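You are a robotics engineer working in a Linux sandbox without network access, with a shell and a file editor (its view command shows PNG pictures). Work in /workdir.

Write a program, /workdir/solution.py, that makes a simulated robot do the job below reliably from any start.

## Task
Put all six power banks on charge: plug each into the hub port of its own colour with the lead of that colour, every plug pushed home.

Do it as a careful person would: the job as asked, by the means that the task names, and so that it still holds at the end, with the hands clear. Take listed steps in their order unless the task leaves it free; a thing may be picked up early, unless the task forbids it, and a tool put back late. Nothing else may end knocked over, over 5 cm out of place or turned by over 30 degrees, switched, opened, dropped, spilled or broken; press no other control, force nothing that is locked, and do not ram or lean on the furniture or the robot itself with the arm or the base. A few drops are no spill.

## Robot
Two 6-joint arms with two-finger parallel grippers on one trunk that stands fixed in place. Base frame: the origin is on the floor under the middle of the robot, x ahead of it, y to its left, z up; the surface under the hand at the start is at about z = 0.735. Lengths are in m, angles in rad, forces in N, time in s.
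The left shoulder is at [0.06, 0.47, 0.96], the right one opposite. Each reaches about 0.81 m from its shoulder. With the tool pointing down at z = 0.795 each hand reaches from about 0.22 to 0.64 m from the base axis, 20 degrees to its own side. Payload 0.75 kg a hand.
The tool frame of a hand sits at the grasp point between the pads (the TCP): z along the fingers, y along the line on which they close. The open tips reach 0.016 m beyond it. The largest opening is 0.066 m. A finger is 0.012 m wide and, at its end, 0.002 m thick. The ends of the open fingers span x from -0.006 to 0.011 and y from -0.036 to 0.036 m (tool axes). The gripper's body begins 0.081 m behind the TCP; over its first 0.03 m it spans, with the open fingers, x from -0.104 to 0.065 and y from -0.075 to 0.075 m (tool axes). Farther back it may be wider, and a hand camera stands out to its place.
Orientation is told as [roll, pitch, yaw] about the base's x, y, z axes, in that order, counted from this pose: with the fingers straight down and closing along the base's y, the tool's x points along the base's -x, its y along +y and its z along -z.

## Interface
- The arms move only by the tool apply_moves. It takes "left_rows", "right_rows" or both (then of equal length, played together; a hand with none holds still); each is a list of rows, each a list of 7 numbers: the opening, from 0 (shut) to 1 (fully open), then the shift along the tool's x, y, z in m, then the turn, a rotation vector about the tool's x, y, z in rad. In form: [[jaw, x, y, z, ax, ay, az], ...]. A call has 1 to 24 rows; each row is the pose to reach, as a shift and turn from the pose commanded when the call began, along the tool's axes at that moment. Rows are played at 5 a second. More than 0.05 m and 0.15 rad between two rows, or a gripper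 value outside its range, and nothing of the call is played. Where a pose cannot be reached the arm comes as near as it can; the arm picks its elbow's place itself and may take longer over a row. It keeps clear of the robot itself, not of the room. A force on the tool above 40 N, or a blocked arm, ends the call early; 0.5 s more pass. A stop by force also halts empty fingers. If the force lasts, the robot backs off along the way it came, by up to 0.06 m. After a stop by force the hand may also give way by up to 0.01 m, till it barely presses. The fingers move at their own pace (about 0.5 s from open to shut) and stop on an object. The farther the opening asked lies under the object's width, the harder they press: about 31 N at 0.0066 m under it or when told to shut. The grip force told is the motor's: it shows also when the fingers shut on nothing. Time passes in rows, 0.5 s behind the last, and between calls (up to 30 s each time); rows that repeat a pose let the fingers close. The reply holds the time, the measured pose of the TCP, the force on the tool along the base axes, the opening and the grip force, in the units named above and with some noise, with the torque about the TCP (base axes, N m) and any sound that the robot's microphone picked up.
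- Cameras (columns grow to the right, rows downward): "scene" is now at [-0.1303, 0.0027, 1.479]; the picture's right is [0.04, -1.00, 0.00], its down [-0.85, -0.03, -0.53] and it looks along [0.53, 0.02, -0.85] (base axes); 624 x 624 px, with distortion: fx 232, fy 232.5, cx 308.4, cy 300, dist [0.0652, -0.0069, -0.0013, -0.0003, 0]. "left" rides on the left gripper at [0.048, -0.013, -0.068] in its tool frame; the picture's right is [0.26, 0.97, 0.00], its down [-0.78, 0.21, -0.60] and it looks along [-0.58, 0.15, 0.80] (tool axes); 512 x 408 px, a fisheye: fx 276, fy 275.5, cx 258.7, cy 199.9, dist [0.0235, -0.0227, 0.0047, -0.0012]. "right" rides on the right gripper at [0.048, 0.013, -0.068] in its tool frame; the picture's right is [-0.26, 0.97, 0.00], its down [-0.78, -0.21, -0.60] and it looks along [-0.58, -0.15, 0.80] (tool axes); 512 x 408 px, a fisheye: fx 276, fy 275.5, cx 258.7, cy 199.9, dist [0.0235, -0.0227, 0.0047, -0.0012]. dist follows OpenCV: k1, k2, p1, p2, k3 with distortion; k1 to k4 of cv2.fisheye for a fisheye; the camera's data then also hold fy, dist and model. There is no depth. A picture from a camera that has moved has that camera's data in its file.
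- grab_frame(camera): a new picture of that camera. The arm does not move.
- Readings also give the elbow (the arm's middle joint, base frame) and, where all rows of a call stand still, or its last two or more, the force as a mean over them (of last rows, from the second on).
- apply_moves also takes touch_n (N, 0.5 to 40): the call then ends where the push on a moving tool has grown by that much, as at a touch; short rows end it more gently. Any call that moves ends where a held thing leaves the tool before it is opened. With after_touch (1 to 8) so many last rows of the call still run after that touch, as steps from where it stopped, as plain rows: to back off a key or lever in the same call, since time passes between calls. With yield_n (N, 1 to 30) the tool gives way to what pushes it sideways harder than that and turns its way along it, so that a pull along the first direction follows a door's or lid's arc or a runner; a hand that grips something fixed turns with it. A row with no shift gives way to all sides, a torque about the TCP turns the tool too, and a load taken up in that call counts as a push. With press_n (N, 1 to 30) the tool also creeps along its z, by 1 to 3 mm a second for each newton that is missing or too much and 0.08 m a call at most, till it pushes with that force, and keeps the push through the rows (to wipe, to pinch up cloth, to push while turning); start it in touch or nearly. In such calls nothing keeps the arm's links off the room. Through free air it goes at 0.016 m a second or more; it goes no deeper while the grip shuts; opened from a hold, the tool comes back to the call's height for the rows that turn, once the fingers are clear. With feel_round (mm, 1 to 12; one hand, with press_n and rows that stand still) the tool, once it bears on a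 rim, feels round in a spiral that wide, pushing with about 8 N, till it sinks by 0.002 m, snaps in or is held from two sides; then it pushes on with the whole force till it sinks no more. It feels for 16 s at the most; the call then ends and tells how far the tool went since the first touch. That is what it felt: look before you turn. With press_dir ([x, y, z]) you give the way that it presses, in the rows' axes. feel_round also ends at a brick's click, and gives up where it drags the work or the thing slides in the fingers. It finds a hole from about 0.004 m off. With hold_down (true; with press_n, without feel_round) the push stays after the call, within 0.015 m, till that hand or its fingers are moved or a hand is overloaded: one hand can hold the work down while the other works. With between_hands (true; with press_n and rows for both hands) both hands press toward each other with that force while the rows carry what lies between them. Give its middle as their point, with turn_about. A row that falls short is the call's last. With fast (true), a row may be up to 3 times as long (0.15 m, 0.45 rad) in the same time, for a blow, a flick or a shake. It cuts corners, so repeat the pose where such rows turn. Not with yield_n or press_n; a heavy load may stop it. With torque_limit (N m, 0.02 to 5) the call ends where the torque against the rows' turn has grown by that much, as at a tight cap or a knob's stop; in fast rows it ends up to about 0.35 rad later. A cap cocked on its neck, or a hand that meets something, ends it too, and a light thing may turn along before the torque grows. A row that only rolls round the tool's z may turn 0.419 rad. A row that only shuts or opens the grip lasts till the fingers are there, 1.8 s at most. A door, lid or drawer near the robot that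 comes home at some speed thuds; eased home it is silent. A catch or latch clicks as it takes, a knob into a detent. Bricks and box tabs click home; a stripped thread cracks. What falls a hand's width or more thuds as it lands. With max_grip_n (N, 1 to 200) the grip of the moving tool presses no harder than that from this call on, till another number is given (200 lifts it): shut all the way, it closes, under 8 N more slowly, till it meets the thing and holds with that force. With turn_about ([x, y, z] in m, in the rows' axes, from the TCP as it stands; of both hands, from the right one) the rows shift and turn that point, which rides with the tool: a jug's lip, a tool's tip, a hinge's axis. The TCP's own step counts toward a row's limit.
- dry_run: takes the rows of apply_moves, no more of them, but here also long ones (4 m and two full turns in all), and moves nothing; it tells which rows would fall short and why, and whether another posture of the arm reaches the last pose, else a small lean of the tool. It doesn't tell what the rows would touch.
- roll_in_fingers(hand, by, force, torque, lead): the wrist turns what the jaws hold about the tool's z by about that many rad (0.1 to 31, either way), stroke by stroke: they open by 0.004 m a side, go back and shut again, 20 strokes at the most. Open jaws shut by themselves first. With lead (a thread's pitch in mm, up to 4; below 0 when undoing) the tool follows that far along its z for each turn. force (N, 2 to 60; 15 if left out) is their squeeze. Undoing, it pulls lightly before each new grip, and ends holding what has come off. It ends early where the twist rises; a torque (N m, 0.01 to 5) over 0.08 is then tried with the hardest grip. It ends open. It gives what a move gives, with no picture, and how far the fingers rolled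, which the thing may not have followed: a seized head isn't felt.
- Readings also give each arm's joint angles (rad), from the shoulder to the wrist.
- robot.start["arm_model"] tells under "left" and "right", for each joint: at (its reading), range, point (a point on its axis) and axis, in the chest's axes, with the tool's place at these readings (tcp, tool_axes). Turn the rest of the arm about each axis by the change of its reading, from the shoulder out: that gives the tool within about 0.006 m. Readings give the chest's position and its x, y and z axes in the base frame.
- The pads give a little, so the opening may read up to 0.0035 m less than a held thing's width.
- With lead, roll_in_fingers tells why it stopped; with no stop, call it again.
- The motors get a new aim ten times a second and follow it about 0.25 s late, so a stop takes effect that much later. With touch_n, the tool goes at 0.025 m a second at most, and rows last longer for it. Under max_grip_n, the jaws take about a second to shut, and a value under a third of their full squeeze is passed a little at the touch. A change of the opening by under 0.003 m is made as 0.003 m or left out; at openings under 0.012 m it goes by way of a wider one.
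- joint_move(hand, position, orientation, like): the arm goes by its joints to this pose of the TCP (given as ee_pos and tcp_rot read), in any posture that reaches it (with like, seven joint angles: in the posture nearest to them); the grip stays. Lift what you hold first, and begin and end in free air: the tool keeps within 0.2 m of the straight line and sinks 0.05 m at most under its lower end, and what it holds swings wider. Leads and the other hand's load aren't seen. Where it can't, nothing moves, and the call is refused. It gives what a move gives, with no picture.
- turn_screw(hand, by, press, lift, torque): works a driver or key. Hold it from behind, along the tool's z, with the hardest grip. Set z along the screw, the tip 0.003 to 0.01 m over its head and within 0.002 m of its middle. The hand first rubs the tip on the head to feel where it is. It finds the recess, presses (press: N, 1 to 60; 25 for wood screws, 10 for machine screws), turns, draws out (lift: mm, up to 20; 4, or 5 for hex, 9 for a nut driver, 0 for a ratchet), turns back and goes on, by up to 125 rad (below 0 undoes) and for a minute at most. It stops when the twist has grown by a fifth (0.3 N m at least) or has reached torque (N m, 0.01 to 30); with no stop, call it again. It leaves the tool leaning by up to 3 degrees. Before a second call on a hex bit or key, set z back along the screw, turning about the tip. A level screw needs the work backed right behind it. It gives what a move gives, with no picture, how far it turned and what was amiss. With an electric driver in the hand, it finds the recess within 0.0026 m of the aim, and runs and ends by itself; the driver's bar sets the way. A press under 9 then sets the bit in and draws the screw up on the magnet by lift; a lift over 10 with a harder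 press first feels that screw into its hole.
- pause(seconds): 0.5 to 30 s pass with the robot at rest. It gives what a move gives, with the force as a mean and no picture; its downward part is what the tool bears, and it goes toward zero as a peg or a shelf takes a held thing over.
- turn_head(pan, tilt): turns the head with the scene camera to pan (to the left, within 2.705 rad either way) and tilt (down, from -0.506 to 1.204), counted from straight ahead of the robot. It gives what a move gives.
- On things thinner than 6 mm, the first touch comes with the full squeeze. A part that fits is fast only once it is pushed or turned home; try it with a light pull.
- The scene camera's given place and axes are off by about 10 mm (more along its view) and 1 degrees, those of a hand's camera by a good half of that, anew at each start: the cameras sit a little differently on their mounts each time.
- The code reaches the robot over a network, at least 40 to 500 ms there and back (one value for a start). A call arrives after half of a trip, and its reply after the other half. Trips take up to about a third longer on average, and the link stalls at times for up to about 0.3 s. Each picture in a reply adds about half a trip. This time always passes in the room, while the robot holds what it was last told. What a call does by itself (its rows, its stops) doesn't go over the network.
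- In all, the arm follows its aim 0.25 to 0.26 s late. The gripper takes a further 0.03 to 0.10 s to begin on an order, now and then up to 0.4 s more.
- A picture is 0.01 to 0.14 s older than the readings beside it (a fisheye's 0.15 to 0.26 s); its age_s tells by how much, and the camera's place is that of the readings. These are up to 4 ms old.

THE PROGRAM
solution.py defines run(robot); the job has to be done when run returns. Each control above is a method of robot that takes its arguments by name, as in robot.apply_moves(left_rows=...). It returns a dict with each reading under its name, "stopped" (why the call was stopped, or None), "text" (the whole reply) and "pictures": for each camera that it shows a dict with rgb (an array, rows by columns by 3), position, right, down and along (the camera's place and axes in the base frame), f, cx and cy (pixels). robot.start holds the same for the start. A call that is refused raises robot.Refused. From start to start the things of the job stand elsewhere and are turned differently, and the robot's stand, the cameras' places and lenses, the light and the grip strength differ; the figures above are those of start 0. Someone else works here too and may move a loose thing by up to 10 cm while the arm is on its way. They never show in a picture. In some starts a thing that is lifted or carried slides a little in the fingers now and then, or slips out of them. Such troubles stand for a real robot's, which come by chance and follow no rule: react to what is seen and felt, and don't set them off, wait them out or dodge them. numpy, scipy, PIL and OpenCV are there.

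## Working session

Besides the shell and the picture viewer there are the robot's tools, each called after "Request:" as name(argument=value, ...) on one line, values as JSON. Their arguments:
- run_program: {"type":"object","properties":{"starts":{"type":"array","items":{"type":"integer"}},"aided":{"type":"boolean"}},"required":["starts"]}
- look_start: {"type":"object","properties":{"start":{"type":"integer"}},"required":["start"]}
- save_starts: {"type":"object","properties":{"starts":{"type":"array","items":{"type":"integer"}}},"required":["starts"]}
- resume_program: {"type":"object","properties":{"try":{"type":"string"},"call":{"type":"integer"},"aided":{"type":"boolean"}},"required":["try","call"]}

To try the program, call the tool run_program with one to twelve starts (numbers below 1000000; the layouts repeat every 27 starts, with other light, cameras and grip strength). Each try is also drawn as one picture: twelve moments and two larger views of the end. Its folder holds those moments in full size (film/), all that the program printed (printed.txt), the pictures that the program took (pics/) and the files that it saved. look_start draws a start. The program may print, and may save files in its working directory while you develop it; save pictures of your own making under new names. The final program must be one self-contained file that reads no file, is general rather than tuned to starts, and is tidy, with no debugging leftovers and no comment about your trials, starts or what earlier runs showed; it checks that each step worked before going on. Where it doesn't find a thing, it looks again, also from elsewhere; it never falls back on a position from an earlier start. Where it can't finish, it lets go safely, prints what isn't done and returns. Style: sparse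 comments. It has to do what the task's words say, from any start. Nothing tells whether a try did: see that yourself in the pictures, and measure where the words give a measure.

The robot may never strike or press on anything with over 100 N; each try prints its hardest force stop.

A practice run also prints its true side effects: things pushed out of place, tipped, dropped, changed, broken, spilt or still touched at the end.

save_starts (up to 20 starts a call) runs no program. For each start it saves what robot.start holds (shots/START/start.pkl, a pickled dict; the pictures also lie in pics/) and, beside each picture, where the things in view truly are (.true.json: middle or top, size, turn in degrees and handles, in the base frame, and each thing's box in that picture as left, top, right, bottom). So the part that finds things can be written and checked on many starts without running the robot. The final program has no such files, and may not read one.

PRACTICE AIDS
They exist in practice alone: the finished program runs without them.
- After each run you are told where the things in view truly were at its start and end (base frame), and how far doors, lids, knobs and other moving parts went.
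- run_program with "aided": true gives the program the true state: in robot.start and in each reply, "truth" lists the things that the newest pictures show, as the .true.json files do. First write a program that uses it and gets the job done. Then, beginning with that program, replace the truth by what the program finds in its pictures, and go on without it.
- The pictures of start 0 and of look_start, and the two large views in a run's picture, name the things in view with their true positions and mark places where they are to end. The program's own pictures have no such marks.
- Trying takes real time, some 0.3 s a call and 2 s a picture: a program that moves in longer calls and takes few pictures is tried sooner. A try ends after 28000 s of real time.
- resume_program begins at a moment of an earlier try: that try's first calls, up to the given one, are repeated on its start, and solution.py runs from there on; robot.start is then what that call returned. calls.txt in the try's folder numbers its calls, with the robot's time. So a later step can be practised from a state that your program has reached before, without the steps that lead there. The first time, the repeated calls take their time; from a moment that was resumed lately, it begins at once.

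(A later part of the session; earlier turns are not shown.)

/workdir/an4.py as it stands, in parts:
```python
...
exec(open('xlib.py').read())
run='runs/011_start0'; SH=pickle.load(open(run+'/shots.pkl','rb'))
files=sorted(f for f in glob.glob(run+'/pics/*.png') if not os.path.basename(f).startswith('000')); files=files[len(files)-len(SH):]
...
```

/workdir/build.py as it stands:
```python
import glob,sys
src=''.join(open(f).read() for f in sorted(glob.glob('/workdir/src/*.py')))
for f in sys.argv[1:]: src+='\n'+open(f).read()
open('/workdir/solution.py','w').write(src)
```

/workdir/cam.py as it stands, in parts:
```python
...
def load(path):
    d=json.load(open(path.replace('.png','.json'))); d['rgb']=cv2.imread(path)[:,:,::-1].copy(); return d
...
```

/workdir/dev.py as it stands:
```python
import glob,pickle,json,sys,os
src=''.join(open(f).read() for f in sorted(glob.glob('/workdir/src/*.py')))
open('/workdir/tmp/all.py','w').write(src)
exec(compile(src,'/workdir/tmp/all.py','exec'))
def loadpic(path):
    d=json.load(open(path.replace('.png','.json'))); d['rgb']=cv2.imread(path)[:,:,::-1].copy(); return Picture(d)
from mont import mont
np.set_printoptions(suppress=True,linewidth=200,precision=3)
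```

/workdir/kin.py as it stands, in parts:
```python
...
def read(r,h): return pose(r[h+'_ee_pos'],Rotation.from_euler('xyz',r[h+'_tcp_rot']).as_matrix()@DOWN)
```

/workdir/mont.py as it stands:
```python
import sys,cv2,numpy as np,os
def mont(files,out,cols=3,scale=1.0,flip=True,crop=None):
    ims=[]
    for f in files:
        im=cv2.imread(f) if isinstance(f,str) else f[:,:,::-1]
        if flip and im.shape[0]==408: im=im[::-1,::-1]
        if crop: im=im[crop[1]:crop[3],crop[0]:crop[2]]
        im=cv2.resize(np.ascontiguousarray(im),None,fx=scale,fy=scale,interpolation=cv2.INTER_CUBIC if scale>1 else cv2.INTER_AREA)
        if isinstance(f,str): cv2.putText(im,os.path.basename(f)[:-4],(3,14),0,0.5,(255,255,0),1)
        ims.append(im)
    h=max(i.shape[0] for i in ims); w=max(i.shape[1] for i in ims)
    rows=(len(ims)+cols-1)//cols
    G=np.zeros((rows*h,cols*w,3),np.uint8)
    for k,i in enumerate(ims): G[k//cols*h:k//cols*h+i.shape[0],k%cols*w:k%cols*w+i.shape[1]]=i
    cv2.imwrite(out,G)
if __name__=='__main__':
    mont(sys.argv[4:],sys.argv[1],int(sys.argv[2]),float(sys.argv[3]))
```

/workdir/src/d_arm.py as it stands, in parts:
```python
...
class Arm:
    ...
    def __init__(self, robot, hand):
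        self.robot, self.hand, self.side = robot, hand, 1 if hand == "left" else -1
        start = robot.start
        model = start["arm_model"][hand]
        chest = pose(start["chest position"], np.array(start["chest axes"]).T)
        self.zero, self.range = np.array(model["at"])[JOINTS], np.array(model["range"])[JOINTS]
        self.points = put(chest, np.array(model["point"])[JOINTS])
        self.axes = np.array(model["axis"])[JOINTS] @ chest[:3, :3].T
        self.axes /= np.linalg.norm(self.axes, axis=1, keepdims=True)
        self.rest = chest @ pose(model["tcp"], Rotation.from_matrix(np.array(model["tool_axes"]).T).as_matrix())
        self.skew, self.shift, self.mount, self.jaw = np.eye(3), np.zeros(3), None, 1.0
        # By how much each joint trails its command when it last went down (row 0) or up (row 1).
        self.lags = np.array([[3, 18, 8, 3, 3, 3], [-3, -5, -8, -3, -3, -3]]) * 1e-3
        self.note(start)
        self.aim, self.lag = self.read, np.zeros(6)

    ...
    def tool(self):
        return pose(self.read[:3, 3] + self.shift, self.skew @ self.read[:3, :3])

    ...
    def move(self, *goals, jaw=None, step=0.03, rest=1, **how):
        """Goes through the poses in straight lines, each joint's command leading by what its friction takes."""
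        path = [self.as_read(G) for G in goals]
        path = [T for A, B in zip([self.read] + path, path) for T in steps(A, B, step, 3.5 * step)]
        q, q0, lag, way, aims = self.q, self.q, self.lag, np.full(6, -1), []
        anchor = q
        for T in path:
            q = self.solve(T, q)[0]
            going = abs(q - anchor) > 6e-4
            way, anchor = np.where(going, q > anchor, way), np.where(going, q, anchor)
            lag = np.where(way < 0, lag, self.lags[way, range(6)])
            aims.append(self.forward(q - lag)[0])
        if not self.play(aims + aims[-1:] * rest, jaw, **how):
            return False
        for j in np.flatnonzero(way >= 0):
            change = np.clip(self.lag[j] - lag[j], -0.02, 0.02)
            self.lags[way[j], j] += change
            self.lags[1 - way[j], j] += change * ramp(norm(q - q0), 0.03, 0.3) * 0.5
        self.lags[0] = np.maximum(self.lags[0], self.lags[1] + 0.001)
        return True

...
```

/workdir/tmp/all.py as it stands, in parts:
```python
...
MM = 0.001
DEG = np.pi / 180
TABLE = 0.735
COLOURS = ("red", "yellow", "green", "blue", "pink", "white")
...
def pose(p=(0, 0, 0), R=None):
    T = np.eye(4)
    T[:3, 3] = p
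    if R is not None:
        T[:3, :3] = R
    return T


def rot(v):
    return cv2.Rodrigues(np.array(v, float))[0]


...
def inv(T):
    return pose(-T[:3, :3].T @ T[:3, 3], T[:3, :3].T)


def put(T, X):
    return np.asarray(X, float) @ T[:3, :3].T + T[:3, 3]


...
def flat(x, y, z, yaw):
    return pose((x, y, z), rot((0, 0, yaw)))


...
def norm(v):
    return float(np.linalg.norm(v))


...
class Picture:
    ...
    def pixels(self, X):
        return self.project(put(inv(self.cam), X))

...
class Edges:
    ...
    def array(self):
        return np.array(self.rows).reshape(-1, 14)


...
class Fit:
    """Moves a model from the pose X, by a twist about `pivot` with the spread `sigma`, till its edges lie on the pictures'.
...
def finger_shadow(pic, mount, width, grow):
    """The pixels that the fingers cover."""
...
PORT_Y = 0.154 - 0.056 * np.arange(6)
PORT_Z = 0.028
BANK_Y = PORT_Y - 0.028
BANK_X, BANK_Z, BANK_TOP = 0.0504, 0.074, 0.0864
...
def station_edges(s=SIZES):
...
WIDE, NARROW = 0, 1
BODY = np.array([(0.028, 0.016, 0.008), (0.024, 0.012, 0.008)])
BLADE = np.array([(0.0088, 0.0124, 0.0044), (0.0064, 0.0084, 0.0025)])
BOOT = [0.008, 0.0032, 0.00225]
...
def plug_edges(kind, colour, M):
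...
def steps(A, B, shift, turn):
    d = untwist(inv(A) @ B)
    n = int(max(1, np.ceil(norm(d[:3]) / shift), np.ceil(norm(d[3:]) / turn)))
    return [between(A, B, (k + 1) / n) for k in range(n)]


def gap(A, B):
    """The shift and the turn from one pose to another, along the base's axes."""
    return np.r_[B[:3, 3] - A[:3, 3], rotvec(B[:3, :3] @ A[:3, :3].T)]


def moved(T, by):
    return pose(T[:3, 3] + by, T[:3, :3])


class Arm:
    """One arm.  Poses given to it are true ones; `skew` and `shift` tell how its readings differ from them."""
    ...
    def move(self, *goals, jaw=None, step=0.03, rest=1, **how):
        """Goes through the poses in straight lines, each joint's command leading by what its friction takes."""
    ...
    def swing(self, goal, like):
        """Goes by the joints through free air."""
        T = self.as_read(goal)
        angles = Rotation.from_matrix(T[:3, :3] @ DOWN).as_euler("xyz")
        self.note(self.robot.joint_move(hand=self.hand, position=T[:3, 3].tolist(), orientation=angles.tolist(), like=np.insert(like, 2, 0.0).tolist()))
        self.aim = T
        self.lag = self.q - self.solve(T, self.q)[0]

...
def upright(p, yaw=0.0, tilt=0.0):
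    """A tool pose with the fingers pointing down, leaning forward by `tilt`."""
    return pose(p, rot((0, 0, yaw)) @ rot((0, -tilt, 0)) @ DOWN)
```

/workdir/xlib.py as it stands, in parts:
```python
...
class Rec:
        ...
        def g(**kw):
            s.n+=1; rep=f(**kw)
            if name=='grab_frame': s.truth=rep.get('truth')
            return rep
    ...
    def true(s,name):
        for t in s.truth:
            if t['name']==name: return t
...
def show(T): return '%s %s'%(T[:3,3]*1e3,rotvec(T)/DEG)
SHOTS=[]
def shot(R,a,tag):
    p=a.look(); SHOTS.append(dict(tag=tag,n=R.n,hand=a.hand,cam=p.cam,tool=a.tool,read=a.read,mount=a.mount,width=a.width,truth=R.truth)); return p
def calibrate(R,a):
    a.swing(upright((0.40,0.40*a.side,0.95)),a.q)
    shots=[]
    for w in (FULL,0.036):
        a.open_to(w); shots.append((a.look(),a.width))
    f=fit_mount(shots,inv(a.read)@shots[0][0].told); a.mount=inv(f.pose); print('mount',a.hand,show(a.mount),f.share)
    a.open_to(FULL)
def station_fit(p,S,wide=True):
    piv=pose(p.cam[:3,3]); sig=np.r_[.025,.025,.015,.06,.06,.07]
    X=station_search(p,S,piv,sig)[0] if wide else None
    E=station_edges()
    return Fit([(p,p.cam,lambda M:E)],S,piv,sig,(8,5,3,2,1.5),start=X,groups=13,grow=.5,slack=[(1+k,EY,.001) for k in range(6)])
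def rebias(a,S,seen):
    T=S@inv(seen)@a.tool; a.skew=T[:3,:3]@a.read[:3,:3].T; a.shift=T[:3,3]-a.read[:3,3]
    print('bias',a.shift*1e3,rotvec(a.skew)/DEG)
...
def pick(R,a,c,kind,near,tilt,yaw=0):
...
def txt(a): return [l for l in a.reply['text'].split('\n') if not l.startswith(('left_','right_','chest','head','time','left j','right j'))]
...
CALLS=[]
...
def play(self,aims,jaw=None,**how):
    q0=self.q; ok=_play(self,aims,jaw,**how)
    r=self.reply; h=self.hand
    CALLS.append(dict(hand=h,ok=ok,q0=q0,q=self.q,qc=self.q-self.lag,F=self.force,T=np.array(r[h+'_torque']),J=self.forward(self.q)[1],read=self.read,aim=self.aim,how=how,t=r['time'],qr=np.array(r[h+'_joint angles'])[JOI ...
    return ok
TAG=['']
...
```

View /workdir/tmp/a.png

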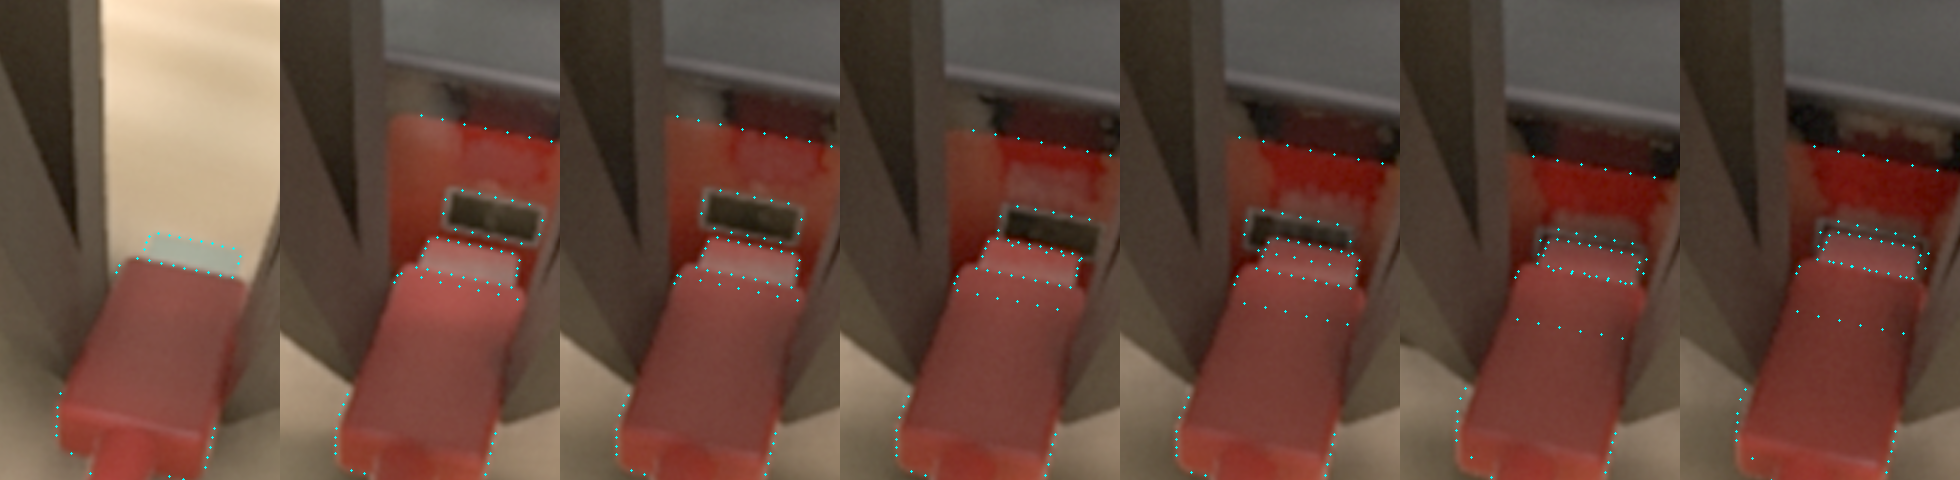

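```bash
cd /workdir; cat > exp2.py <<'E'
def run(robot):
    R=Rec(robot); a=Arm(R,'left'); b=Arm(R,'right')
    try:
        b.swing(upright((0.40,-0.40,0.95)),b.q); a.swing(upright((0.40,0.40,0.95)),a.q)
        for p in ((.33,.36,.77),(.36,.08,.77)):
            G=upright(p,0,.35); TAG[0]='go'; a.move(moved(G,(0,0,.08)),G,jaw=0); TAG[0]='p'
            A=a.aim
            for d in [(0,0,-20),(0,0,-30),(0,0,-40),(0,0,-50),(5,0,-50),(10,0,-50),(0,0,-50),(-5,0,-50),(-10,0,-50),(0,0,-50),(0,5,-50),(0,10,-50),(0,0,-50),(0,-5,-50),(0,-10,-50),(0,0,-50),(0,0,-35),(0,0,0)]:
                if not a.play([moved(A,np.array(d)*MM)]*5): print('stop',txt(a)); break
            TAG[0]='go'; a.move(moved(G,(0,0,.1)))
    finally:
        pickle.dump(CALLS,open('calls.pkl','wb'))
E
python3 build.py xlib.py exp2.py
```

```text
(no output)
```

Request:
run_program(starts=[0], aided=true)

```text
start 0: the program ran to its end; ended at 15 s after 8 calls; force stops 2, the hardest at 42 N; side effects: none; picture: runs/013_start0/film.png
truly, at the start (base frame, m): short red lead middle [0.46, 0.337, 0.737]; wide red plug middle [0.535, 0.378, 0.739], turned -75.0 degrees; narrow red plug middle [0.546, 0.34, 0.739], turned -75.0 degrees; short yellow lead middle [0.275, 0.21, 0.737]; wide yellow plug middle [0.348, 0.255, 0.739], turned -71.0 degrees; narrow yellow plug middle [0.361, 0.217, 0.739], turned -71.0 degrees; short green lead middle [0.428, 0.53, 0.737]; wide green plug middle [0.512, 0.513, 0.739], turned -115.0 degrees; narrow green plug middle [0.495, 0.477, 0.739], turned -115.0 degrees; short blue lead middle [0.455, -0.352, 0.738]; wide blue plug middle [0.515, -0.29, 0.74], turned -57.0 degrees; narrow blue plug middle [0.536, -0.324, 0.739],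 turned -59.0 degrees; short pink lead middle [0.508, -0.287, 0.737]; wide pink plug middle [0.591, -0.269, 0.739], turned -92.0 degrees; narrow pink plug middle [0.591, -0.309, 0.739], turned -91.0 degrees; short white lead middle [0.353, -0.184, 0.737]
truly, at the end (base frame, m): short red lead middle [0.46, 0.337, 0.737]; wide red plug middle [0.535, 0.378, 0.739], turned -75.0 degrees; narrow red plug middle [0.546, 0.34, 0.739], turned -75.0 degrees; short yellow lead middle [0.275, 0.21, 0.737]; wide yellow plug middle [0.348, 0.255, 0.739], turned -71.0 degrees; narrow yellow plug middle [0.361, 0.217, 0.739], turned -71.0 degrees; short green lead middle [0.428, 0.53, 0.737]; wide green plug middle [0.512, 0.513, 0.739], turned -115.0 degrees; narrow green plug middle [0.495, 0.477, 0.739], turned -115.0 degrees; short blue lead middle [0.455, -0.352, 0.738]; wide blue plug middle [0.515, -0.29, 0.74], turned -57.0 degrees; narrow blue plug middle [0.536, -0.324, 0.739], turned -59.0 degrees; short pink lead middle [0.508, -0.287, 0.737]; wide pink plug middle [0.591, -0.269, 0.739], turned -92.0 degrees; narrow pink plug middle [0.591, -0.309, 0.739], turned -91.0 degrees; short white lead middle [0.353, -0.184, 0.737]
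stop ['stops so far: 1, the hardest at 42 N', 'stopped in row 3 (left hand): the force on the tool passed its limit at 42 N (the readings are from after the stop); the commanded pose is now the measured one']
stop ['stops so far: 2, the hardest at 42 N', 'stopped in row 3 (left hand): the force on the tool passed its limit at 40 N (the readings are from after the stop); the commanded pose is now the measured one']
```

```bash
cd /workdir; cat > an5.py <<'E'
from dev import *
np.set_printoptions(precision=1,linewidth=250)
C=pickle.load(open(sys.argv[1]+'/calls.pkl','rb'))
B=[c for c in C if c['tag']=='p' and c['ok']]
for c in B[:18]: print((c['read'][:3,3])*1e3,'lag',(c['q']-c['qc'])*1e3,'tau',c['J'].T@np.r_[c['F'],c['T']],'F',c['F'],np.round(c['T'],2).tolist())
for B in (B[:18],B[18:]):
  X=np.array([c['q']-c['qc'] for c in B]); Y=np.array([c['J'].T@np.r_[c['F'],c['T']] for c in B]); o=[]
  for j in range(6):
    A=np.c_[X[:,j],np.ones(len(Y))]; c=np.linalg.lstsq(A,Y[:,j],rcond=None)[0]; o.append('K%5.0f o%5.2f e%4.2f'%(c[0],c[1],np.std(A@c-Y[:,j])))
  print(' | '.join(o))
E
python3 an5.py runs/013_start0
```

```text
Traceback (most recent call last):
  File "/workdir/an5.py", line 9, in <module>
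    A=np.c_[X[:,j],np.ones(len(Y))]; c=np.linalg.lstsq(A,Y[:,j],rcond=None)[0]; o.append('K%5.0f o%5.2f e%4.2f'%(c[0],c[1],np.std(A@c-Y[:,j])))
            ~^^^^^
IndexError: too many indices for array: array is 1-dimensional, but 2 were indexed
```

```bash
cd /workdir; python3 - <<'E'
from dev import *
np.set_printoptions(precision=1,linewidth=250)
C=pickle.load(open('runs/013_start0/calls.pkl','rb'))
for c in C: print(c['tag'],c['ok'],c['read'][:3,3]*1e3,c['aim'][:3,3]*1e3,'lag',(c['q']-c['qc'])*1e3,'F',c['F'])
E
sed -i 's/for d in \[(0,0,-20),(0,0,-30),(0,0,-40),(0,0,-50),.*/for d in [(0,0,-6),(0,0,-12),(0,0,-16),(0,0,-20),(0,0,-24),(0,0,-28),(0,0,-32),(0,0,-38),(4,0,-38),(8,0,-38),(0,0,-38),(-4,0,-38),(-8,0,-38),(0,0,-38),(0,4,-38),(0,8,-38),(0,0,-38),(0,-4,-38),(0,-8,-38),(0,0,-38),(0,0,-28),(0,0,0)]:/; s/a.play(\[moved(A,np.array(d)\*MM)\]\*5)/a.play(steps(a.aim,moved(A,np.array(d)*MM),.0015,1)+[moved(A,np.array(d)*MM)]*4)/' exp2.py; python3 build.py xlib.py exp2.py; sed -i 's/B\[:18\]/B[:22]/g; s/B\[18:\]/B[22:]/' an5.py
```

```text
go True [326.1 361.5 767.7] [325.5 360.9 767.3] lag [  1.1  -0.8   0.  -11.7   5.5  15.6] F [-0.3 -1.2  2.2]
p False [324.8 365.5 753.1] [328.9 363.9 756.5] lag [ 3.   9.7  6.  -9.9  1.9 16.1] F [-2.9  1.2  5.8]
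go True [327.8 358.8 869.9] [334.9 356.7 878.9] lag [  8.5  12.9  21.4 -14.3  -8.9   7.7] F [ 0.9  1.  -6.8]
go True [355.5  80.7 763.4] [362.5  81.  768.6] lag [14.2  7.8  6.5 -5.2  1.8 -0.1] F [ 0.2 -1.9  3.9]
p False [355.1  80.5 753.4] [364.   78.2 763.2] lag [14.7 13.4 14.4 -8.2 -3.6  3.2] F [-4.6  2.3 13.6]
go True [359.   80.9 863.6] [368.3  78.2 885.3] lag [13.1 31.6 21.7 -1.9 -9.3  4.2] F [ 1.2 -2.3 -6.8]
```

Request:
run_program(starts=[0], aided=true)

```text
start 0: the program ran to its end; ended at 33 s after 16 calls; force stops 2, the hardest at 50 N; side effects: none; picture: runs/014_start0/film.png
truly, at the start (base frame, m): short red lead middle [0.46, 0.337, 0.737]; wide red plug middle [0.535, 0.378, 0.739], turned -75.0 degrees; narrow red plug middle [0.546, 0.34, 0.739], turned -75.0 degrees; short yellow lead middle [0.275, 0.21, 0.737]; wide yellow plug middle [0.348, 0.255, 0.739], turned -71.0 degrees; narrow yellow plug middle [0.361, 0.217, 0.739], turned -71.0 degrees; short green lead middle [0.428, 0.53, 0.737]; wide green plug middle [0.512, 0.513, 0.739], turned -115.0 degrees; narrow green plug middle [0.495, 0.477, 0.739], turned -115.0 degrees; short blue lead middle [0.455, -0.352, 0.738]; wide blue plug middle [0.515, -0.29, 0.74], turned -57.0 degrees; narrow blue plug middle [0.536, -0.324, 0.739], turned -59.0 degrees; short pink lead middle [0.508, -0.287, 0.737]; wide pink plug middle [0.591, -0.269, 0.739], turned -92.0 degrees; narrow pink plug middle [0.591, -0.309, 0.739], turned -91.0 degrees; short white lead middle [0.353, -0.184, 0.737]
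truly, at the end (base frame, m): short red lead middle [0.46, 0.337, 0.737]; wide red plug middle [0.535, 0.378, 0.739], turned -75.0 degrees; narrow red plug middle [0.546, 0.34, 0.739], turned -75.0 degrees; short yellow lead middle [0.275, 0.21, 0.737]; wide yellow plug middle [0.348, 0.255, 0.739], turned -71.0 degrees; narrow yellow plug middle [0.361, 0.217, 0.739], turned -71.0 degrees; short green lead middle [0.428, 0.53, 0.737]; wide green plug middle [0.512, 0.513, 0.739], turned -115.0 degrees; narrow green plug middle [0.495, 0.477, 0.739], turned -115.0 degrees; short blue lead middle [0.455, -0.352, 0.738]; wide blue plug middle [0.515, -0.29, 0.74], turned -57.0 degrees; narrow blue plug middle [0.536, -0.324, 0.739], turned -59.0 degrees; short pink lead middle [0.508, -0.287, 0.737]; wide pink plug middle [0.591, -0.269, 0.739], turned -92.0 degrees; narrow pink plug middle [0.591, -0.309, 0.739], turned -91.0 degrees; short white lead middle [0.353, -0.184, 0.737]
stop ['stops so far: 1, the hardest at 50 N', 'stopped in row 5 (left hand): the force on the tool passed its limit at 50 N (the readings are from after the stop); the commanded pose is now the measured one']
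stop ['stops so far: 2, the hardest at 50 N', 'stopped in row 4 (left hand): the force on the tool passed its limit at 40 N (the readings are from after the stop); the commanded pose is now the measured one']
```

```bash
cd /workdir; python3 an5.py runs/014_start0
```

```text
[326.1 362.4 761. ] lag [ -1.7   1.8   1.5 -33.2   5.1  31.8] tau [-0.2 -0.6 -0.4  0.   0.3  0.1] F [0.2 0.2 2.2] [0.18, -0.08, 0.13]
[325.2 362.1 754.4] lag [  0.9   3.8   3.1 -39.7   6.1  39.8] tau [-0.3 -0.6 -0.1  0.1  0.3  0.1] F [-0.2  0.5  2.1] [0.12, -0.09, 0.15]
[324.7 362.8 752.7] lag [ -3.6  -8.1   9.3 -38.1   2.4  34.8] tau [-0.2 -2.5  3.7  0.4  0.3  0.1] F [-11.8   5.   19.3] [0.17, 0.23, 0.18]
[359.1  82.1 759.8] lag [-7.9  9.4 -0.  10.9  5.4 -2.9] tau [-0.2 -1.4  0.1  0.   0.6  0. ] F [-1.3  2.   4.3] [0.19, 0.12, 0.12]
[358.9  82.2 753.7] lag [-7.6  9.5  0.1 11.2  5.7 -2.8] tau [-0.2 -0.8  0.8  0.1  0.8  0.1] F [-2.4  3.6  3.6] [0.0, 0.04, 0.06]
[358.9  81.8 753.5] lag [-6.6  1.   1.  11.9 11.1 -5.2] tau [-0.1 -3.4  1.2  0.1  1.8  0. ] F [-6.   8.  11.7] [0.1, 0.18, 0.05]
[359.2  81.6 753.1] lag [-5.6 -6.2  0.4 12.1 19.2 -9.7] tau [-0.  -6.1  1.9  0.1  2.9 -0.1] F [-10.3  13.7  20.1] [0.0, 0.24, -0.09]
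[359.2  81.5 753. ] lag [ -4.6 -15.    1.4  13.5  26.9 -15.2] tau [-0.  -8.9  2.2  0.2  3.8 -0. ] F [-13.7  18.   28.3] [0.07, 0.38, -0.02]
K  -11 o-0.21 e0.09 | K  290 o-2.91 e1.56 | K  280 o 0.59 e1.00 | K   -1 o 0.14 e0.11 | K  157 o-0.25 e0.21 | K    2 o 0.01 e0.04Traceback (most recent call last):
  File "/workdir/an5.py", line 9, in <module>
    A=np.c_[X[:,j],np.ones(len(Y))]; c=np.linalg.lstsq(A,Y[:,j],rcond=None)[0]; o.append('K%5.0f o%5.2f e%4.2f'%(c[0],c[1],np.std(A@c-Y[:,j])))
            ~^^^^^
IndexError: too many indices for array: array is 1-dimensional, but 2 were indexed
```

```bash
cd /workdir; python3 - <<'E'
from dev import *
np.set_printoptions(precision=1,linewidth=250)
C=pickle.load(open('runs/012_start0/calls.pkl','rb'))
B=C[121:]
for i in range(38,64):
    c=B[i];p=B[i-1]; print(c['tag'],'dcmd',(c['qc']-p['qc'])*1e3,'dq',(c['q']-c['q0'])*1e3,'dqr',(c['qr']-p['qr'])*1e3,'lag',(c['q']-c['qc'])*1e3,'dp',(c['read']-p['read'])[:3,3]*1e3,'F',c['F'])
E
```

```text
j1 dcmd [ 0. -1.  0. -0. -0.  0.] dq [ 0.1 -0.5 -0.3 -0.2 -0.4  0. ] dqr [0. 0. 0. 0. 0. 0.] lag [ 0.6 32.8  6.9  4.5  4.5 -4.4] dp [ 0.1 -0.2  0.4] F [ 1.4 -1.9 -3. ]
j1 dcmd [ 0. -4.  0. -0. -0.  0.] dq [ 0.   0.1 -1.   1.4 -6.7  0.9] dqr [ 0.  0.  0.  2. -7.  0.] lag [ 0.6 36.9  5.8  5.9 -2.2 -3.5] dp [ 0.6 -1.6  0.4] F [  8.9 -13.1  -3. ]
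j1 dcmd [-0. 12. -0.  0.  0. -0.] dq [-0.  -0.6  4.4 -3.8 -5.9  0.6] dqr [ 0.  0.  3. -4. -7.  0.] lag [ 0.6 24.3 10.2  2.1 -8.2 -2.9] dp [ 0.4  0.3 -0.7] F [ 4.9 -7.4 -1.5]
j2 dcmd [-0. -0. 21.  0. -0. -0.] dq [ 0.3 -0.  23.9 -0.6  1.3  8.3] dqr [ 0.  0. 25.  0.  2.  8.] lag [ 0.9 24.3 13.1  1.5 -6.9  5.4] dp [-4.   5.5 -7.6] F [  7.6 -10.4  -1.3]
j2 dcmd [ 0.  0.  2.  0.  0. -0.] dq [ 0.  -0.2  0.4  0.   0.1  0.1] dqr [0. 0. 0. 0. 0. 0.] lag [ 0.9 24.  11.5  1.5 -6.8  5.5] dp [-0.1  0.1  0. ] F [  8.  -11.4  -1.2]
j2 dcmd [-0.  0.  2. -0.  0. -0.] dq [-0.1 -0.3  1.1  0.4  9.4 -0.3] dqr [ 0. -2.  1.  0.  9.  0.] lag [ 0.8 23.7 10.6  1.9  2.5  5.2] dp [-1.   1.8 -0.4] F [-0.6  1.2 -2.3]
j2 dcmd [ 0.  0.  2.  0.  0. -0.] dq [-0.3 -0.5  0.3  0.4 -0.9 -0.4] dqr [ 0.  0.  0. -1.  0.  0.] lag [ 0.5 23.2  9.   2.3  1.7  4.8] dp [0.1 0.  0.2] F [ 1.7 -2.4 -1.5]
j2 dcmd [ 0.  0.  1.  0.  0. -0.] dq [ 0.1 -0.  -0.3  0.   0.1  0. ] dqr [0. 0. 0. 0. 0. 0.] lag [ 0.6 23.2  7.7  2.3  1.8  4.8] dp [ 0.  -0.1  0.1] F [ 1.9 -3.4 -1. ]
j2 dcmd [ 0.  0.  1.  0.  0. -0.] dq [ 0.  -0.3 -0.   0.   0.3 -0.1] dqr [0. 0. 0. 0. 0. 0.] lag [ 0.6 22.8  6.7  2.3  2.1  4.8] dp [0.  0.  0.2] F [ 2.4 -3.  -1.2]
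j2 dcmd [ 0.  0.  1.  0.  0. -0.] dq [0. 0. 0. 0. 0. 0.] dqr [0. 0. 0. 0. 0. 0.] lag [ 0.6 22.8  5.7  2.3  2.1  4.8] dp [0. 0. 0.] F [ 5.7 -7.7 -0.6]
j2 dcmd [ 0. -0.  1. -0. -0.  0.] dq [ 0.1 -0.1  5.9 -0.4 -6.4 -0.1] dqr [ 0.  0.  6.  0. -7.  0.] lag [ 0.7 22.7 10.5  1.9 -4.4  4.7] dp [-0.3  0.2 -1.6] F [  7.5 -10.6  -0.8]
j2 dcmd [-0.  0.  4.  0.  0. -0.] dq [ 0.5 -0.4  1.2 -0.8  4.1  0.7] dqr [0. 0. 1. 0. 5. 0.] lag [ 1.1 22.3  7.7  1.1 -0.2  5.4] dp [-0.7  0.9 -0.2] F [ 2.2 -2.7 -1.5]
j2 dcmd [ -0.  -0. -14.  -0.  -0.   0.] dq [-0.2 -0.7 -1.3  0.   1.  -0.5] dqr [ 0. -1. -1.  0.  0.  0.] lag [ 1.  21.7 20.4  1.2  0.8  4.8] dp [ 0.3 -0.2  0.8] F [-2.9  4.  -2.3]
j2 dcmd [ 0.  0. -2.  0.  0. -0.] dq [-0.4  0.3 -8.3 -0.  -0.1 -0.2] dqr [ 0.  0. -9.  0.  0.  0.] lag [ 0.6 22.  14.1  1.1  0.6  4.6] dp [ 1.5 -1.7  2.4] F [-4.3  6.  -2.6]
j2 dcmd [-0. -0. -2. -0. -0.  0.] dq [ 0.  -0.2 -0.6  0.   1.1 -0.2] dqr [0. 0. 0. 0. 2. 0.] lag [ 0.6 21.7 15.5  1.2  1.7  4.4] dp [0.  0.  0.3] F [-3.9  6.1 -2.5]
j2 dcmd [ 0.  0. -2.  0.  0. -0.] dq [ -0.1   0.2 -10.    0.3   5.   -1.6] dqr [  0.   0. -11.   0.   5.  -1.] lag [ 0.6 21.9  7.5  1.5  6.7  2.8] dp [ 1.1 -1.3  2.9] F [-6.4  8.6 -1.3]
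j2 dcmd [ 0. -0. -2. -0. -0.  0.] dq [  0.1  -0.1   7.1   0.4 -16.7   0.8] dqr [  0.   0.   7.   0. -17.   0.] lag [  0.7  21.8  16.6   1.9 -10.    3.6] dp [ 0.3 -1.4 -1.8] F [ 3.3 -4.8 -1.4]
j2 dcmd [-0. -0. -1. -0. -0.  0.] dq [ 0.1 -0.2 -0.5 -0.2  4.2 -0. ] dqr [0. 0. 0. 0. 3. 0.] lag [ 0.8 21.6 17.1  1.7 -5.8  3.6] dp [-0.3  0.5  0.2] F [-1.4  2.  -2.3]
j2 dcmd [ 0. -0. -1. -0. -0.  0.] dq [-0.3 -0.3 -0.3  0.7 -0.1 -0.6] dqr [0. 0. 0. 0. 2. 0.] lag [ 0.5 21.3 17.8  2.4 -5.9  3. ] dp [0.1 0.  0.2] F [ 0.2 -0.7 -2.1]
j2 dcmd [ 0.  0. -1.  0.  0. -0.] dq [ 0.2 -0.9 -5.4 -0.3  4.4 -1.5] dqr [ 0.  0. -5.  1.  3. -2.] lag [ 0.7 20.4 13.4  2.1 -1.5  1.5] dp [ 0.5 -0.6  2.2] F [-5.2  7.5 -2.1]
j2 dcmd [-0. -0. -1. -0. -0.  0.] dq [-0.1  0.  -1.   0.1  0.9 -0.3] dqr [ 0.  0. -2.  0.  0.  0.] lag [ 0.6 20.4 13.4  2.2 -0.6  1.2] dp [0.1 0.  0.3] F [-3.2  3.8 -2.4]
j2 dcmd [-0.  0. -4.  0.  0. -0.] dq [-0.4 -0.7 -8.9  2.   7.8 -2.4] dqr [-2. -2. -8.  0.  9. -4.] lag [ 0.2 19.7  8.6  4.2  7.2 -1.2] dp [ 0.6 -0.8  2.9] F [-6.4  8.5 -1.7]
j2 dcmd [ 0.  0.  7.  0.  0. -0.] dq [-0.   0.9  5.  -1.3 -8.2  0.2] dqr [ 0.  2.  5.  0. -9.  0.] lag [ 0.1 20.6  6.5  2.9 -1.  -1. ] dp [ 0.1 -0.1 -1.8] F [ 5.7 -8.5  0.5]
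j3 dcmd [ 0. -0.  0.  9. -0.  0.] dq [-0.2 -0.7  2.6  8.9 -0.7 -2.1] dqr [ 0. -2.  2.  9.  0.  0.] lag [-0.1 19.9  9.1  2.8 -1.7 -3.1] dp [-1.5 -0.3 -0.9] F [ 5.  -8.1  0.1]
j3 dcmd [-0.  0. -0.  2.  0. -0.] dq [ 0.1 -0.1  0.2  0.   0.1  0.1] dqr [0. 0. 0. 0. 0. 0.] lag [ 0.1 19.8  9.3  0.8 -1.7 -3. ] dp [-0.1  0.   0. ] F [ 3.9 -5.6 -0.4]
j3 dcmd [-0.  0. -0.  2.  0.  0.] dq [-0.1 -0.3  0.6 -0.  -0.3  0. ] dqr [0. 0. 1. 0. 0. 0.] lag [-0.  19.5  9.9 -1.2 -2.  -3. ] dp [0.  0.1 0. ] F [ 2.2 -3.3 -0.5]
```

```bash
cd /workdir; cat > exp2.py <<'E'
def run(robot):
    R=Rec(robot); a=Arm(R,'left'); b=Arm(R,'right'); rng=np.random.default_rng(0)
    try:
        b.swing(upright((0.40,-0.40,0.95)),b.q); a.swing(upright((0.40,0.40,0.95)),a.q)
        for G in (upright((.40,.2,.87),0,.35),upright((.45,.03,.87),0,.35),upright((.45,.03,.87),0,.6)):
            a.move(G); A=a.aim
            for back,step in ((.02,.001),(.02,.002),(.02,.005),(.02,.01),(.008,.002)):
                o=[]
                for k in range(6):
                    d=np.r_[0,rng.uniform(-.001,.001,2)]; B=moved(A,d)
                    a.play(steps(a.aim,moved(B,(-back,0,0)),.01,1)+[moved(B,(-back,0,0))]*2)
                    a.play(steps(a.aim,B,step*1.001,1)+[B])
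                    o.append(gap(B,a.read@pose((0,0,.016)))*1e3)
                o=np.array(o)[1:]; print(back,step,'mean',o.mean(0),'sd',np.round(o.std(0,ddof=1),2).tolist())
    finally:
        pickle.dump(CALLS,open('calls.pkl','wb'))
E
python3 build.py xlib.py exp2.py
```

```text
(no output)
```

Request:
run_program(starts=[0], aided=true)

```text
start 0: the program ran to its end; ended at 365 s after 185 calls; force stops 0; side effects: none; picture: runs/015_start0/film.png
truly, at the start (base frame, m): short red lead middle [0.46, 0.337, 0.737]; wide red plug middle [0.535, 0.378, 0.739], turned -75.0 degrees; narrow red plug middle [0.546, 0.34, 0.739], turned -75.0 degrees; short yellow lead middle [0.275, 0.21, 0.737]; wide yellow plug middle [0.348, 0.255, 0.739], turned -71.0 degrees; narrow yellow plug middle [0.361, 0.217, 0.739], turned -71.0 degrees; short green lead middle [0.428, 0.53, 0.737]; wide green plug middle [0.512, 0.513, 0.739], turned -115.0 degrees; narrow green plug middle [0.495, 0.477, 0.739], turned -115.0 degrees; short blue lead middle [0.455, -0.352, 0.738]; wide blue plug middle [0.515, -0.29, 0.74], turned -57.0 degrees; narrow blue plug middle [0.536, -0.324, 0.739], turned -59.0 degrees; short pink lead middle [0.508, -0.287, 0.737]; wide pink plug middle [0.591, -0.269, 0.739], turned -92.0 degrees; narrow pink plug middle [0.591, -0.309, 0.739], turned -91.0 degrees; short white lead middle [0.353, -0.184, 0.737]
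truly, at the end (base frame, m): short red lead middle [0.46, 0.337, 0.737]; wide red plug middle [0.535, 0.378, 0.739], turned -75.0 degrees; narrow red plug middle [0.546, 0.34, 0.739], turned -75.0 degrees; short yellow lead middle [0.275, 0.21, 0.737]; wide yellow plug middle [0.348, 0.255, 0.739], turned -71.0 degrees; narrow yellow plug middle [0.361, 0.217, 0.739], turned -71.0 degrees; short green lead middle [0.428, 0.53, 0.737]; wide green plug middle [0.512, 0.513, 0.739], turned -115.0 degrees; narrow green plug middle [0.495, 0.477, 0.739], turned -115.0 degrees; short blue lead middle [0.455, -0.352, 0.738]; wide blue plug middle [0.515, -0.29, 0.74], turned -57.0 degrees; narrow blue plug middle [0.536, -0.324, 0.739], turned -59.0 degrees; short pink lead middle [0.508, -0.287, 0.737]; wide pink plug middle [0.591, -0.269, 0.739], turned -92.0 degrees; narrow pink plug middle [0.591, -0.309, 0.739], turned -91.0 degrees; short white lead middle [0.353, -0.184, 0.737]
0.02 0.001 mean [  0.7   2.9 -20.9  12.8  13.7  -4.4] sd [0.51, 0.54, 0.49, 0.85, 0.89, 0.72]
0.02 0.002 mean [  1.2   3.  -21.4  12.8  13.5  -4.4] sd [0.64, 0.43, 0.58, 0.85, 0.44, 0.83]
0.02 0.005 mean [  2.4   2.5 -21.2  12.2  13.3  -4.6] sd [0.51, 0.19, 0.51, 0.43, 0.01, 0.76]
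0.02 0.01 mean [  2.3   3.6 -21.4  12.4  13.3  -3.9] sd [0.59, 0.27, 0.35, 0.01, 0.01, 1.1]
0.008 0.002 mean [  2.3   3.1 -21.8  13.3  13.7  -4.2] sd [0.16, 0.52, 0.57, 0.95, 0.89, 0.28]
0.02 0.001 mean [  2.8   2.4 -25.   17.7  12.   -0.3] sd [0.3, 0.27, 0.39, 0.0, 0.0, 0.45]
0.02 0.002 mean [  2.7   2.5 -25.1  17.4  12.2   0.2] sd [0.5, 0.14, 0.24, 0.84, 0.44, 1.26]
0.02 0.005 mean [  2.6   2.5 -24.7  17.9  12.    1.6] sd [0.56, 0.32, 0.54, 0.42, 0.0, 0.15]
0.02 0.01 mean [  3.6   3.5 -24.6  17.7  12.4   3.5] sd [0.52, 0.56, 0.26, 0.0, 0.55, 0.0]
0.008 0.002 mean [  1.9   2.3 -27.6  21.1  14.2   0.9] sd [0.47, 0.58, 0.99, 1.58, 1.09, 0.65]
0.02 0.001 mean [  5.9   2.1 -23.3  16.8  13.   -0.2] sd [0.49, 0.49, 0.3, 0.9, 0.01, 0.9]
0.02 0.002 mean [  6.3   2.8 -23.   17.1  13.    0.2] sd [0.63, 0.63, 0.39, 0.73, 0.01, 1.19]
0.02 0.005 mean [  6.1   2.  -23.2  15.8  13.    0.5] sd [0.15, 0.51, 0.49, 0.0, 0.0, 0.0]
0.02 0.01 mean [  7.1   3.4 -23.3  16.1  13.    1.9] sd [0.37, 0.64, 0.58, 0.74, 0.01, 0.88]
0.008 0.002 mean [  5.8   3.2 -25.   19.1  14.6   0.2] sd [0.45, 0.53, 1.66, 2.54, 1.68, 0.34]
```

```bash
cd /workdir; python3 - <<'E'
s=open('src/d_arm.py').read()
s=s.replace('np.array([[3, 18, 8, 3, 3, 3], [-3, -5, -8, -3, -3, -3]]) * 1e-3','np.array([[3, 26, 9, 0, 0, 0], [-4, 4, 0, 0, 0, 0]]) * 1e-3')
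s=s.replace('''        for j in np.flatnonzero(way >= 0):
            change = np.clip(self.lag[j] - lag[j], -0.02, 0.02)
''','''        for j in np.flatnonzero(way[:3] >= 0):
            change = 0.7 * np.clip(self.lag[j] - lag[j], -0.02, 0.02)
''')
s=s.replace('np.maximum(self.lags[0], self.lags[1] + 0.001)','np.maximum(self.lags[0], self.lags[1])')
open('src/d_arm.py','w').write(s)
E
cat >> xlib.py <<'E'
def sight(R,a,H,S,kind,c,tag):
    p=shot(R,a,tag); p.hidden=finger_shadow(p,a.mount,a.width,1)
    X=a.tool@H; g=Fit([(p,p.cam,lambda M:plug_edges(kind,c,M))],X,X@pose((-.015,0,0)),np.array([.002,.0003,.002,.005,.1,.005]),(7,5,3,2,1.5),groups=3,grow=.2)
    uv=p.pixels(put(g.pose,[(x,y*BODY[kind][1]/2,z*.004) for x in (-.04,BLADE[kind][0]) for y in (1,-1) for z in (1,-1)]))
    m=np.zeros((p.h,p.w),np.uint8); cv2.fillConvexPoly(m,cv2.convexHull(np.rint(uv).astype(np.int32)),1); p.hidden=p.hidden|(m>0)
    P=S@port(kind,c); E=station_edges(); f2=Fit([(p,p.cam,lambda M:E)],S,P,np.r_[[.005]*3,[.01]*3],(8,5,3,2,1.5),groups=13,grow=.3)
    rel=inv(f2.pose@port(kind,c))@g.pose@pose((BLADE[kind][0],0,0)); t=R.true(('wide ','narrow ')[kind]+COLOURS[c]+' plug')
    print('%-6s%d p%.2f s%.2f tip'%(tag,R.n,g.share,f2.share),show(rel),'true',put(inv(P),put(pose(t['centre'],rot((0,0,(t['yaw']+90)*DEG))@rot((0,(90-t['tilt'])*DEG,0))),((BODY[kind][0]+BOOT[0]+BLADE[kind][0])/2,0,0)))*1e3,t['tilt'],'F',a.force)
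    return inv(a.tool)@g.pose,f2.pose
def port(kind,c): return pose((0,PORT_Y[c],PORT_Z)) if kind==WIDE else pose((BANK_X,BANK_Y[c],BANK_Z))
def stroke(a,aim,ax,back=.02):
    B=moved(aim,-back*ax); a.play(steps(a.aim,B,.01,.05)+[B]+steps(B,aim,.004,1)+[aim])
def align(R,a,H,S,kind,c,off,n=4):
    aim=a.aim
    for k in range(n):
        H,S=sight(R,a,H,S,kind,c,'al%d'%k); P=S@port(kind,c); tip=pose((BLADE[kind][0],0,0))
        G=P@pose(off)@inv(H@tip); e=gap(a.tool@H@tip,P@pose(off))
        if k and norm(e[:3]-P[:3,0]*(e[:3]@P[:3,0]))<.0005 and abs(e[:3]@P[:3,0])<.001: break
        e=gap(a.tool,G); aim=pose(a.aim[:3,3]+e[:3]-(P[:3,0]*.003 if k==0 else 0),rot(e[3:])@a.aim[:3,:3]); stroke(a,aim,P[:3,0])
    return H,S
E
cat > exp1.py <<'E'
def run(robot):
    R=Rec(robot); a=Arm(R,'left'); b=Arm(R,'right')
    try:
        b.swing(upright((0.40,-0.40,0.95)),b.q); calibrate(R,a)
        S=flat(0.4256,0.0777,TABLE,-7*DEG)
        a.move(upright(put(S,(-.07,.12,.06)),-7*DEG,.5)); p=shot(R,a,'st'); f=station_fit(p,S); print(f.share); rebias(a,S,f.pose)
        a.move(upright(put(S,(-.07,.2,.15)),-7*DEG,.3))
        H=pick(R,a,0,WIDE,(.535,.378),.35)
        P=S@port(WIDE,0); ax=P[:3,0]
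        a.move(moved(a.tool,(0,0,.02)),moved(a.tool,(-.17,0,.03)))
        G=P@pose((-.025,0,0))@inv(H)
        a.move(moved(G,(-.02,0,.0)),G)
        for how in (dict(press_n=8),dict(press_n=14),dict(press_n=14,feel_round=3)):
            H,S=align(R,a,H,S,WIDE,0,(-.001,0,0))
            A=a.aim
            for k in range(2):
                a.play([a.aim]*10,press_dir=(a.aim[:3,:3].T@ax).tolist(),**how); print(how,txt(a))
                H,S=sight(R,a,H,S,WIDE,0,'pr')
            a.move(moved(a.tool,-.004*ax),step=.001); H,S=sight(R,a,H,S,WIDE,0,'pull')
            a.move(moved(a.tool,-.016*ax),step=.002)
    finally:
        pickle.dump(SHOTS,open('shots.pkl','wb')); pickle.dump(CALLS,open('calls.pkl','wb'))
E
python3 build.py xlib.py exp1.py
```

```text
(no output)
```

Request:
run_program(starts=[0], aided=true)

```text
start 0: the program ran to its end; ended at 107 s after 68 calls; force stops 0; side effects: lead red a is still touched; picture: runs/016_start0/film.png
truly, at the start (base frame, m): short red lead middle [0.46, 0.337, 0.737]; wide red plug middle [0.535, 0.378, 0.739], turned -75.0 degrees; narrow red plug middle [0.546, 0.34, 0.739], turned -75.0 degrees; short yellow lead middle [0.275, 0.21, 0.737]; wide yellow plug middle [0.348, 0.255, 0.739], turned -71.0 degrees; narrow yellow plug middle [0.361, 0.217, 0.739], turned -71.0 degrees; short green lead middle [0.428, 0.53, 0.737]; wide green plug middle [0.512, 0.513, 0.739], turned -115.0 degrees; narrow green plug middle [0.495, 0.477, 0.739], turned -115.0 degrees; short blue lead middle [0.455, -0.352, 0.738]; wide blue plug middle [0.515, -0.29, 0.74], turned -57.0 degrees; narrow blue plug middle [0.536, -0.324, 0.739], turned -59.0 degrees; short pink lead middle [0.508,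 -0.287, 0.737]; wide pink plug middle [0.591, -0.269, 0.739], turned -92.0 degrees; narrow pink plug middle [0.591, -0.309, 0.739], turned -91.0 degrees; short white lead middle [0.353, -0.184, 0.737]
truly, at the end (base frame, m): short red lead middle [0.343, 0.241, 0.745]; wide red plug middle [0.418, 0.237, 0.772], turned -101.0 degrees; narrow red plug middle [0.385, 0.311, 0.739], turned -27.0 degrees; short yellow lead middle [0.286, 0.209, 0.737]; wide yellow plug middle [0.371, 0.235, 0.739], turned -81.0 degrees; narrow yellow plug middle [0.362, 0.217, 0.739], turned -70.0 degrees; short green lead middle [0.428, 0.53, 0.737]; wide green plug middle [0.512, 0.513, 0.739], turned -115.0 degrees; narrow green plug middle [0.495, 0.477, 0.739], turned -115.0 degrees; short blue lead middle [0.455, -0.352, 0.738]; wide blue plug middle [0.515, -0.29, 0.74], turned -57.0 degrees; narrow blue plug middle [0.536, -0.324, 0.739], turned -59.0 degrees; short pink lead middle [0.508, -0.287, 0.737]; wide pink plug middle [0.591, -0.269, 0.739], turned -92.0 degrees; narrow pink plug middle [0.591, -0.309, 0.739], turned -91.0 degrees; short white lead middle [0.353, -0.184, 0.737]
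 29 p0.87 s1.00 tip [-1.8 -1.3 -0.8] [-0.2  0.7 -0.4] true [-5.2  0.2 -2.1] 91 F [-7.7  4.9  2.9]
al3   31 p0.82 s1.00 tip [-1.5 -0.6  0. ] [ 0.2  0.2 -0.2] true [-5.   0.7 -1.3] 91 F [-11.    5.    6.6]
{'press_n': 8} []
pr    34 p0.76 s1.00 tip [ 1.1  0.1 -1.2] [0.2 0.2 0.1] true [-2.9  2.  -0.7] 92 F [-14.5   7.5   8.5]
{'press_n': 8} []
pr    36 p0.79 s1.00 tip [ 1.5  0.1 -1.5] [0.2 0.  0.3] true [-2.   2.3 -0.7] 92 F [-15.3   7.5   9.8]
pull  38 p0.79 s1.00 tip [ 1.5  0.3 -1.5] [0.1 0.2 0.4] true [-1.8  2.3 -1. ] 92 F [-1.3 -1.6  3.5]
al0   40 p0.89 s1.00 tip [-11.7   2.9  -5.2] [ 0.3 -1.8  0.6] true [-16.    4.8  -4.6] 93 F [ 7.9 -5.6 -6.2]
al1   42 p0.79 s1.00 tip [-5.9 -1.4  8.3] [-0.3 -0.3 -0.4] true [-8.6 -0.6  7. ] 91 F [-7.4  4.5  3.1]
al2   44 p0.79 s1.00 tip [-0.8 -0.2 -0.5] [-0.4 -0.1 -0.2] true [-5.2  1.7 -1.4] 91 F [-7.7  4.5  2.1]
al3   46 p0.77 s1.00 tip [-1.  -0.1 -0.2] [0.3 1.  0.1] true [-4.7  1.7 -1.1] 90 F [-8.   3.9  1.5]
{'press_n': 14} []
pr    48 p0.55 s0.89 tip [ 1.  -0.7 -9. ] [1.1 5.8 0.2] true [-3.5  1.  -2. ] 98 F [-20.2  10.6   9.2]
{'press_n': 14} []
pr    50 p0.56 s0.94 tip [ 2.9 -0.2 -9.2] [1.1 5.2 0.4] true [-1.6  1.8 -1.1] 100 F [-22.3  11.3   9.1]
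pull  52 p0.56 s0.94 tip [ 2.9 -0.2 -9.3] [0.8 4.6 0.5] true [-1.6  2.2 -0.7] 101 F [ 0.9 -1.8 -0.6]
al0   54 p0.57 s0.89 tip [-2.9  0.8 -7.2] [0.  3.6 0.1] true [-6.7  2.3  0.5] 102 F [ 8.2 -5.4 -6.1]
al1   56 p0.57 s0.95 tip [-3.9 -2.7  8.2] [-0.4 -0.8 -0.8] true [-9.6 -1.3 16.4] 107 F [-7.3  4.6  2.1]
al2   58 p0.53 s0.97 tip [-1.3 -0.6 -0.2] [-0.1  0.   0.1] true [-6.4  1.2  7.7] 106 F [-7.7  4.4  2.1]
al3   60 p0.53 s1.00 tip [-0.5  0.1  1. ] [ 0.  -0.2  0.1] true [-5.1  1.2  8.8] 106 F [-6.2  4.5  3.4]
{'press_n': 14, 'feel_round': 3} ['the left tool went since the first touch: [0.0106, -0.0002, 0.004]', 'stopped in row 10 (left hand): it sank and bears again, or is held from two sides; the commanded pose is now the measured one']
pr    63 p0.53 s0.92 tip [ 3.8 -2.7  2.5] [0.9 0.4 0.4] true [ 5.5  1.  14.1] 110 F [-17.4   5.7   2.6]
{'press_n': 14, 'feel_round': 3} ['the left tool went since the first touch: [0.0122, 0.0015, 0.004]', 'stopped in row 10 (left hand): it sank and bears again, or is held from two sides; the commanded pose is now the measured one']
pr    65 p0.55 s0.09 tip [16.  -0.9  9.1] [ 1.9  2.1 -0.4] true [ 9.6  1.7 16.2] 110 F [-16.9   7.9   2.8]
pull  67 p0.55 s0.10 tip [ 6.4 -3.7  8.4] [ 1.9  2.4 -0.9] true [ 0.4 -0.5 18.9] 110 F [ 9.6 -6.6 -5.8]
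```

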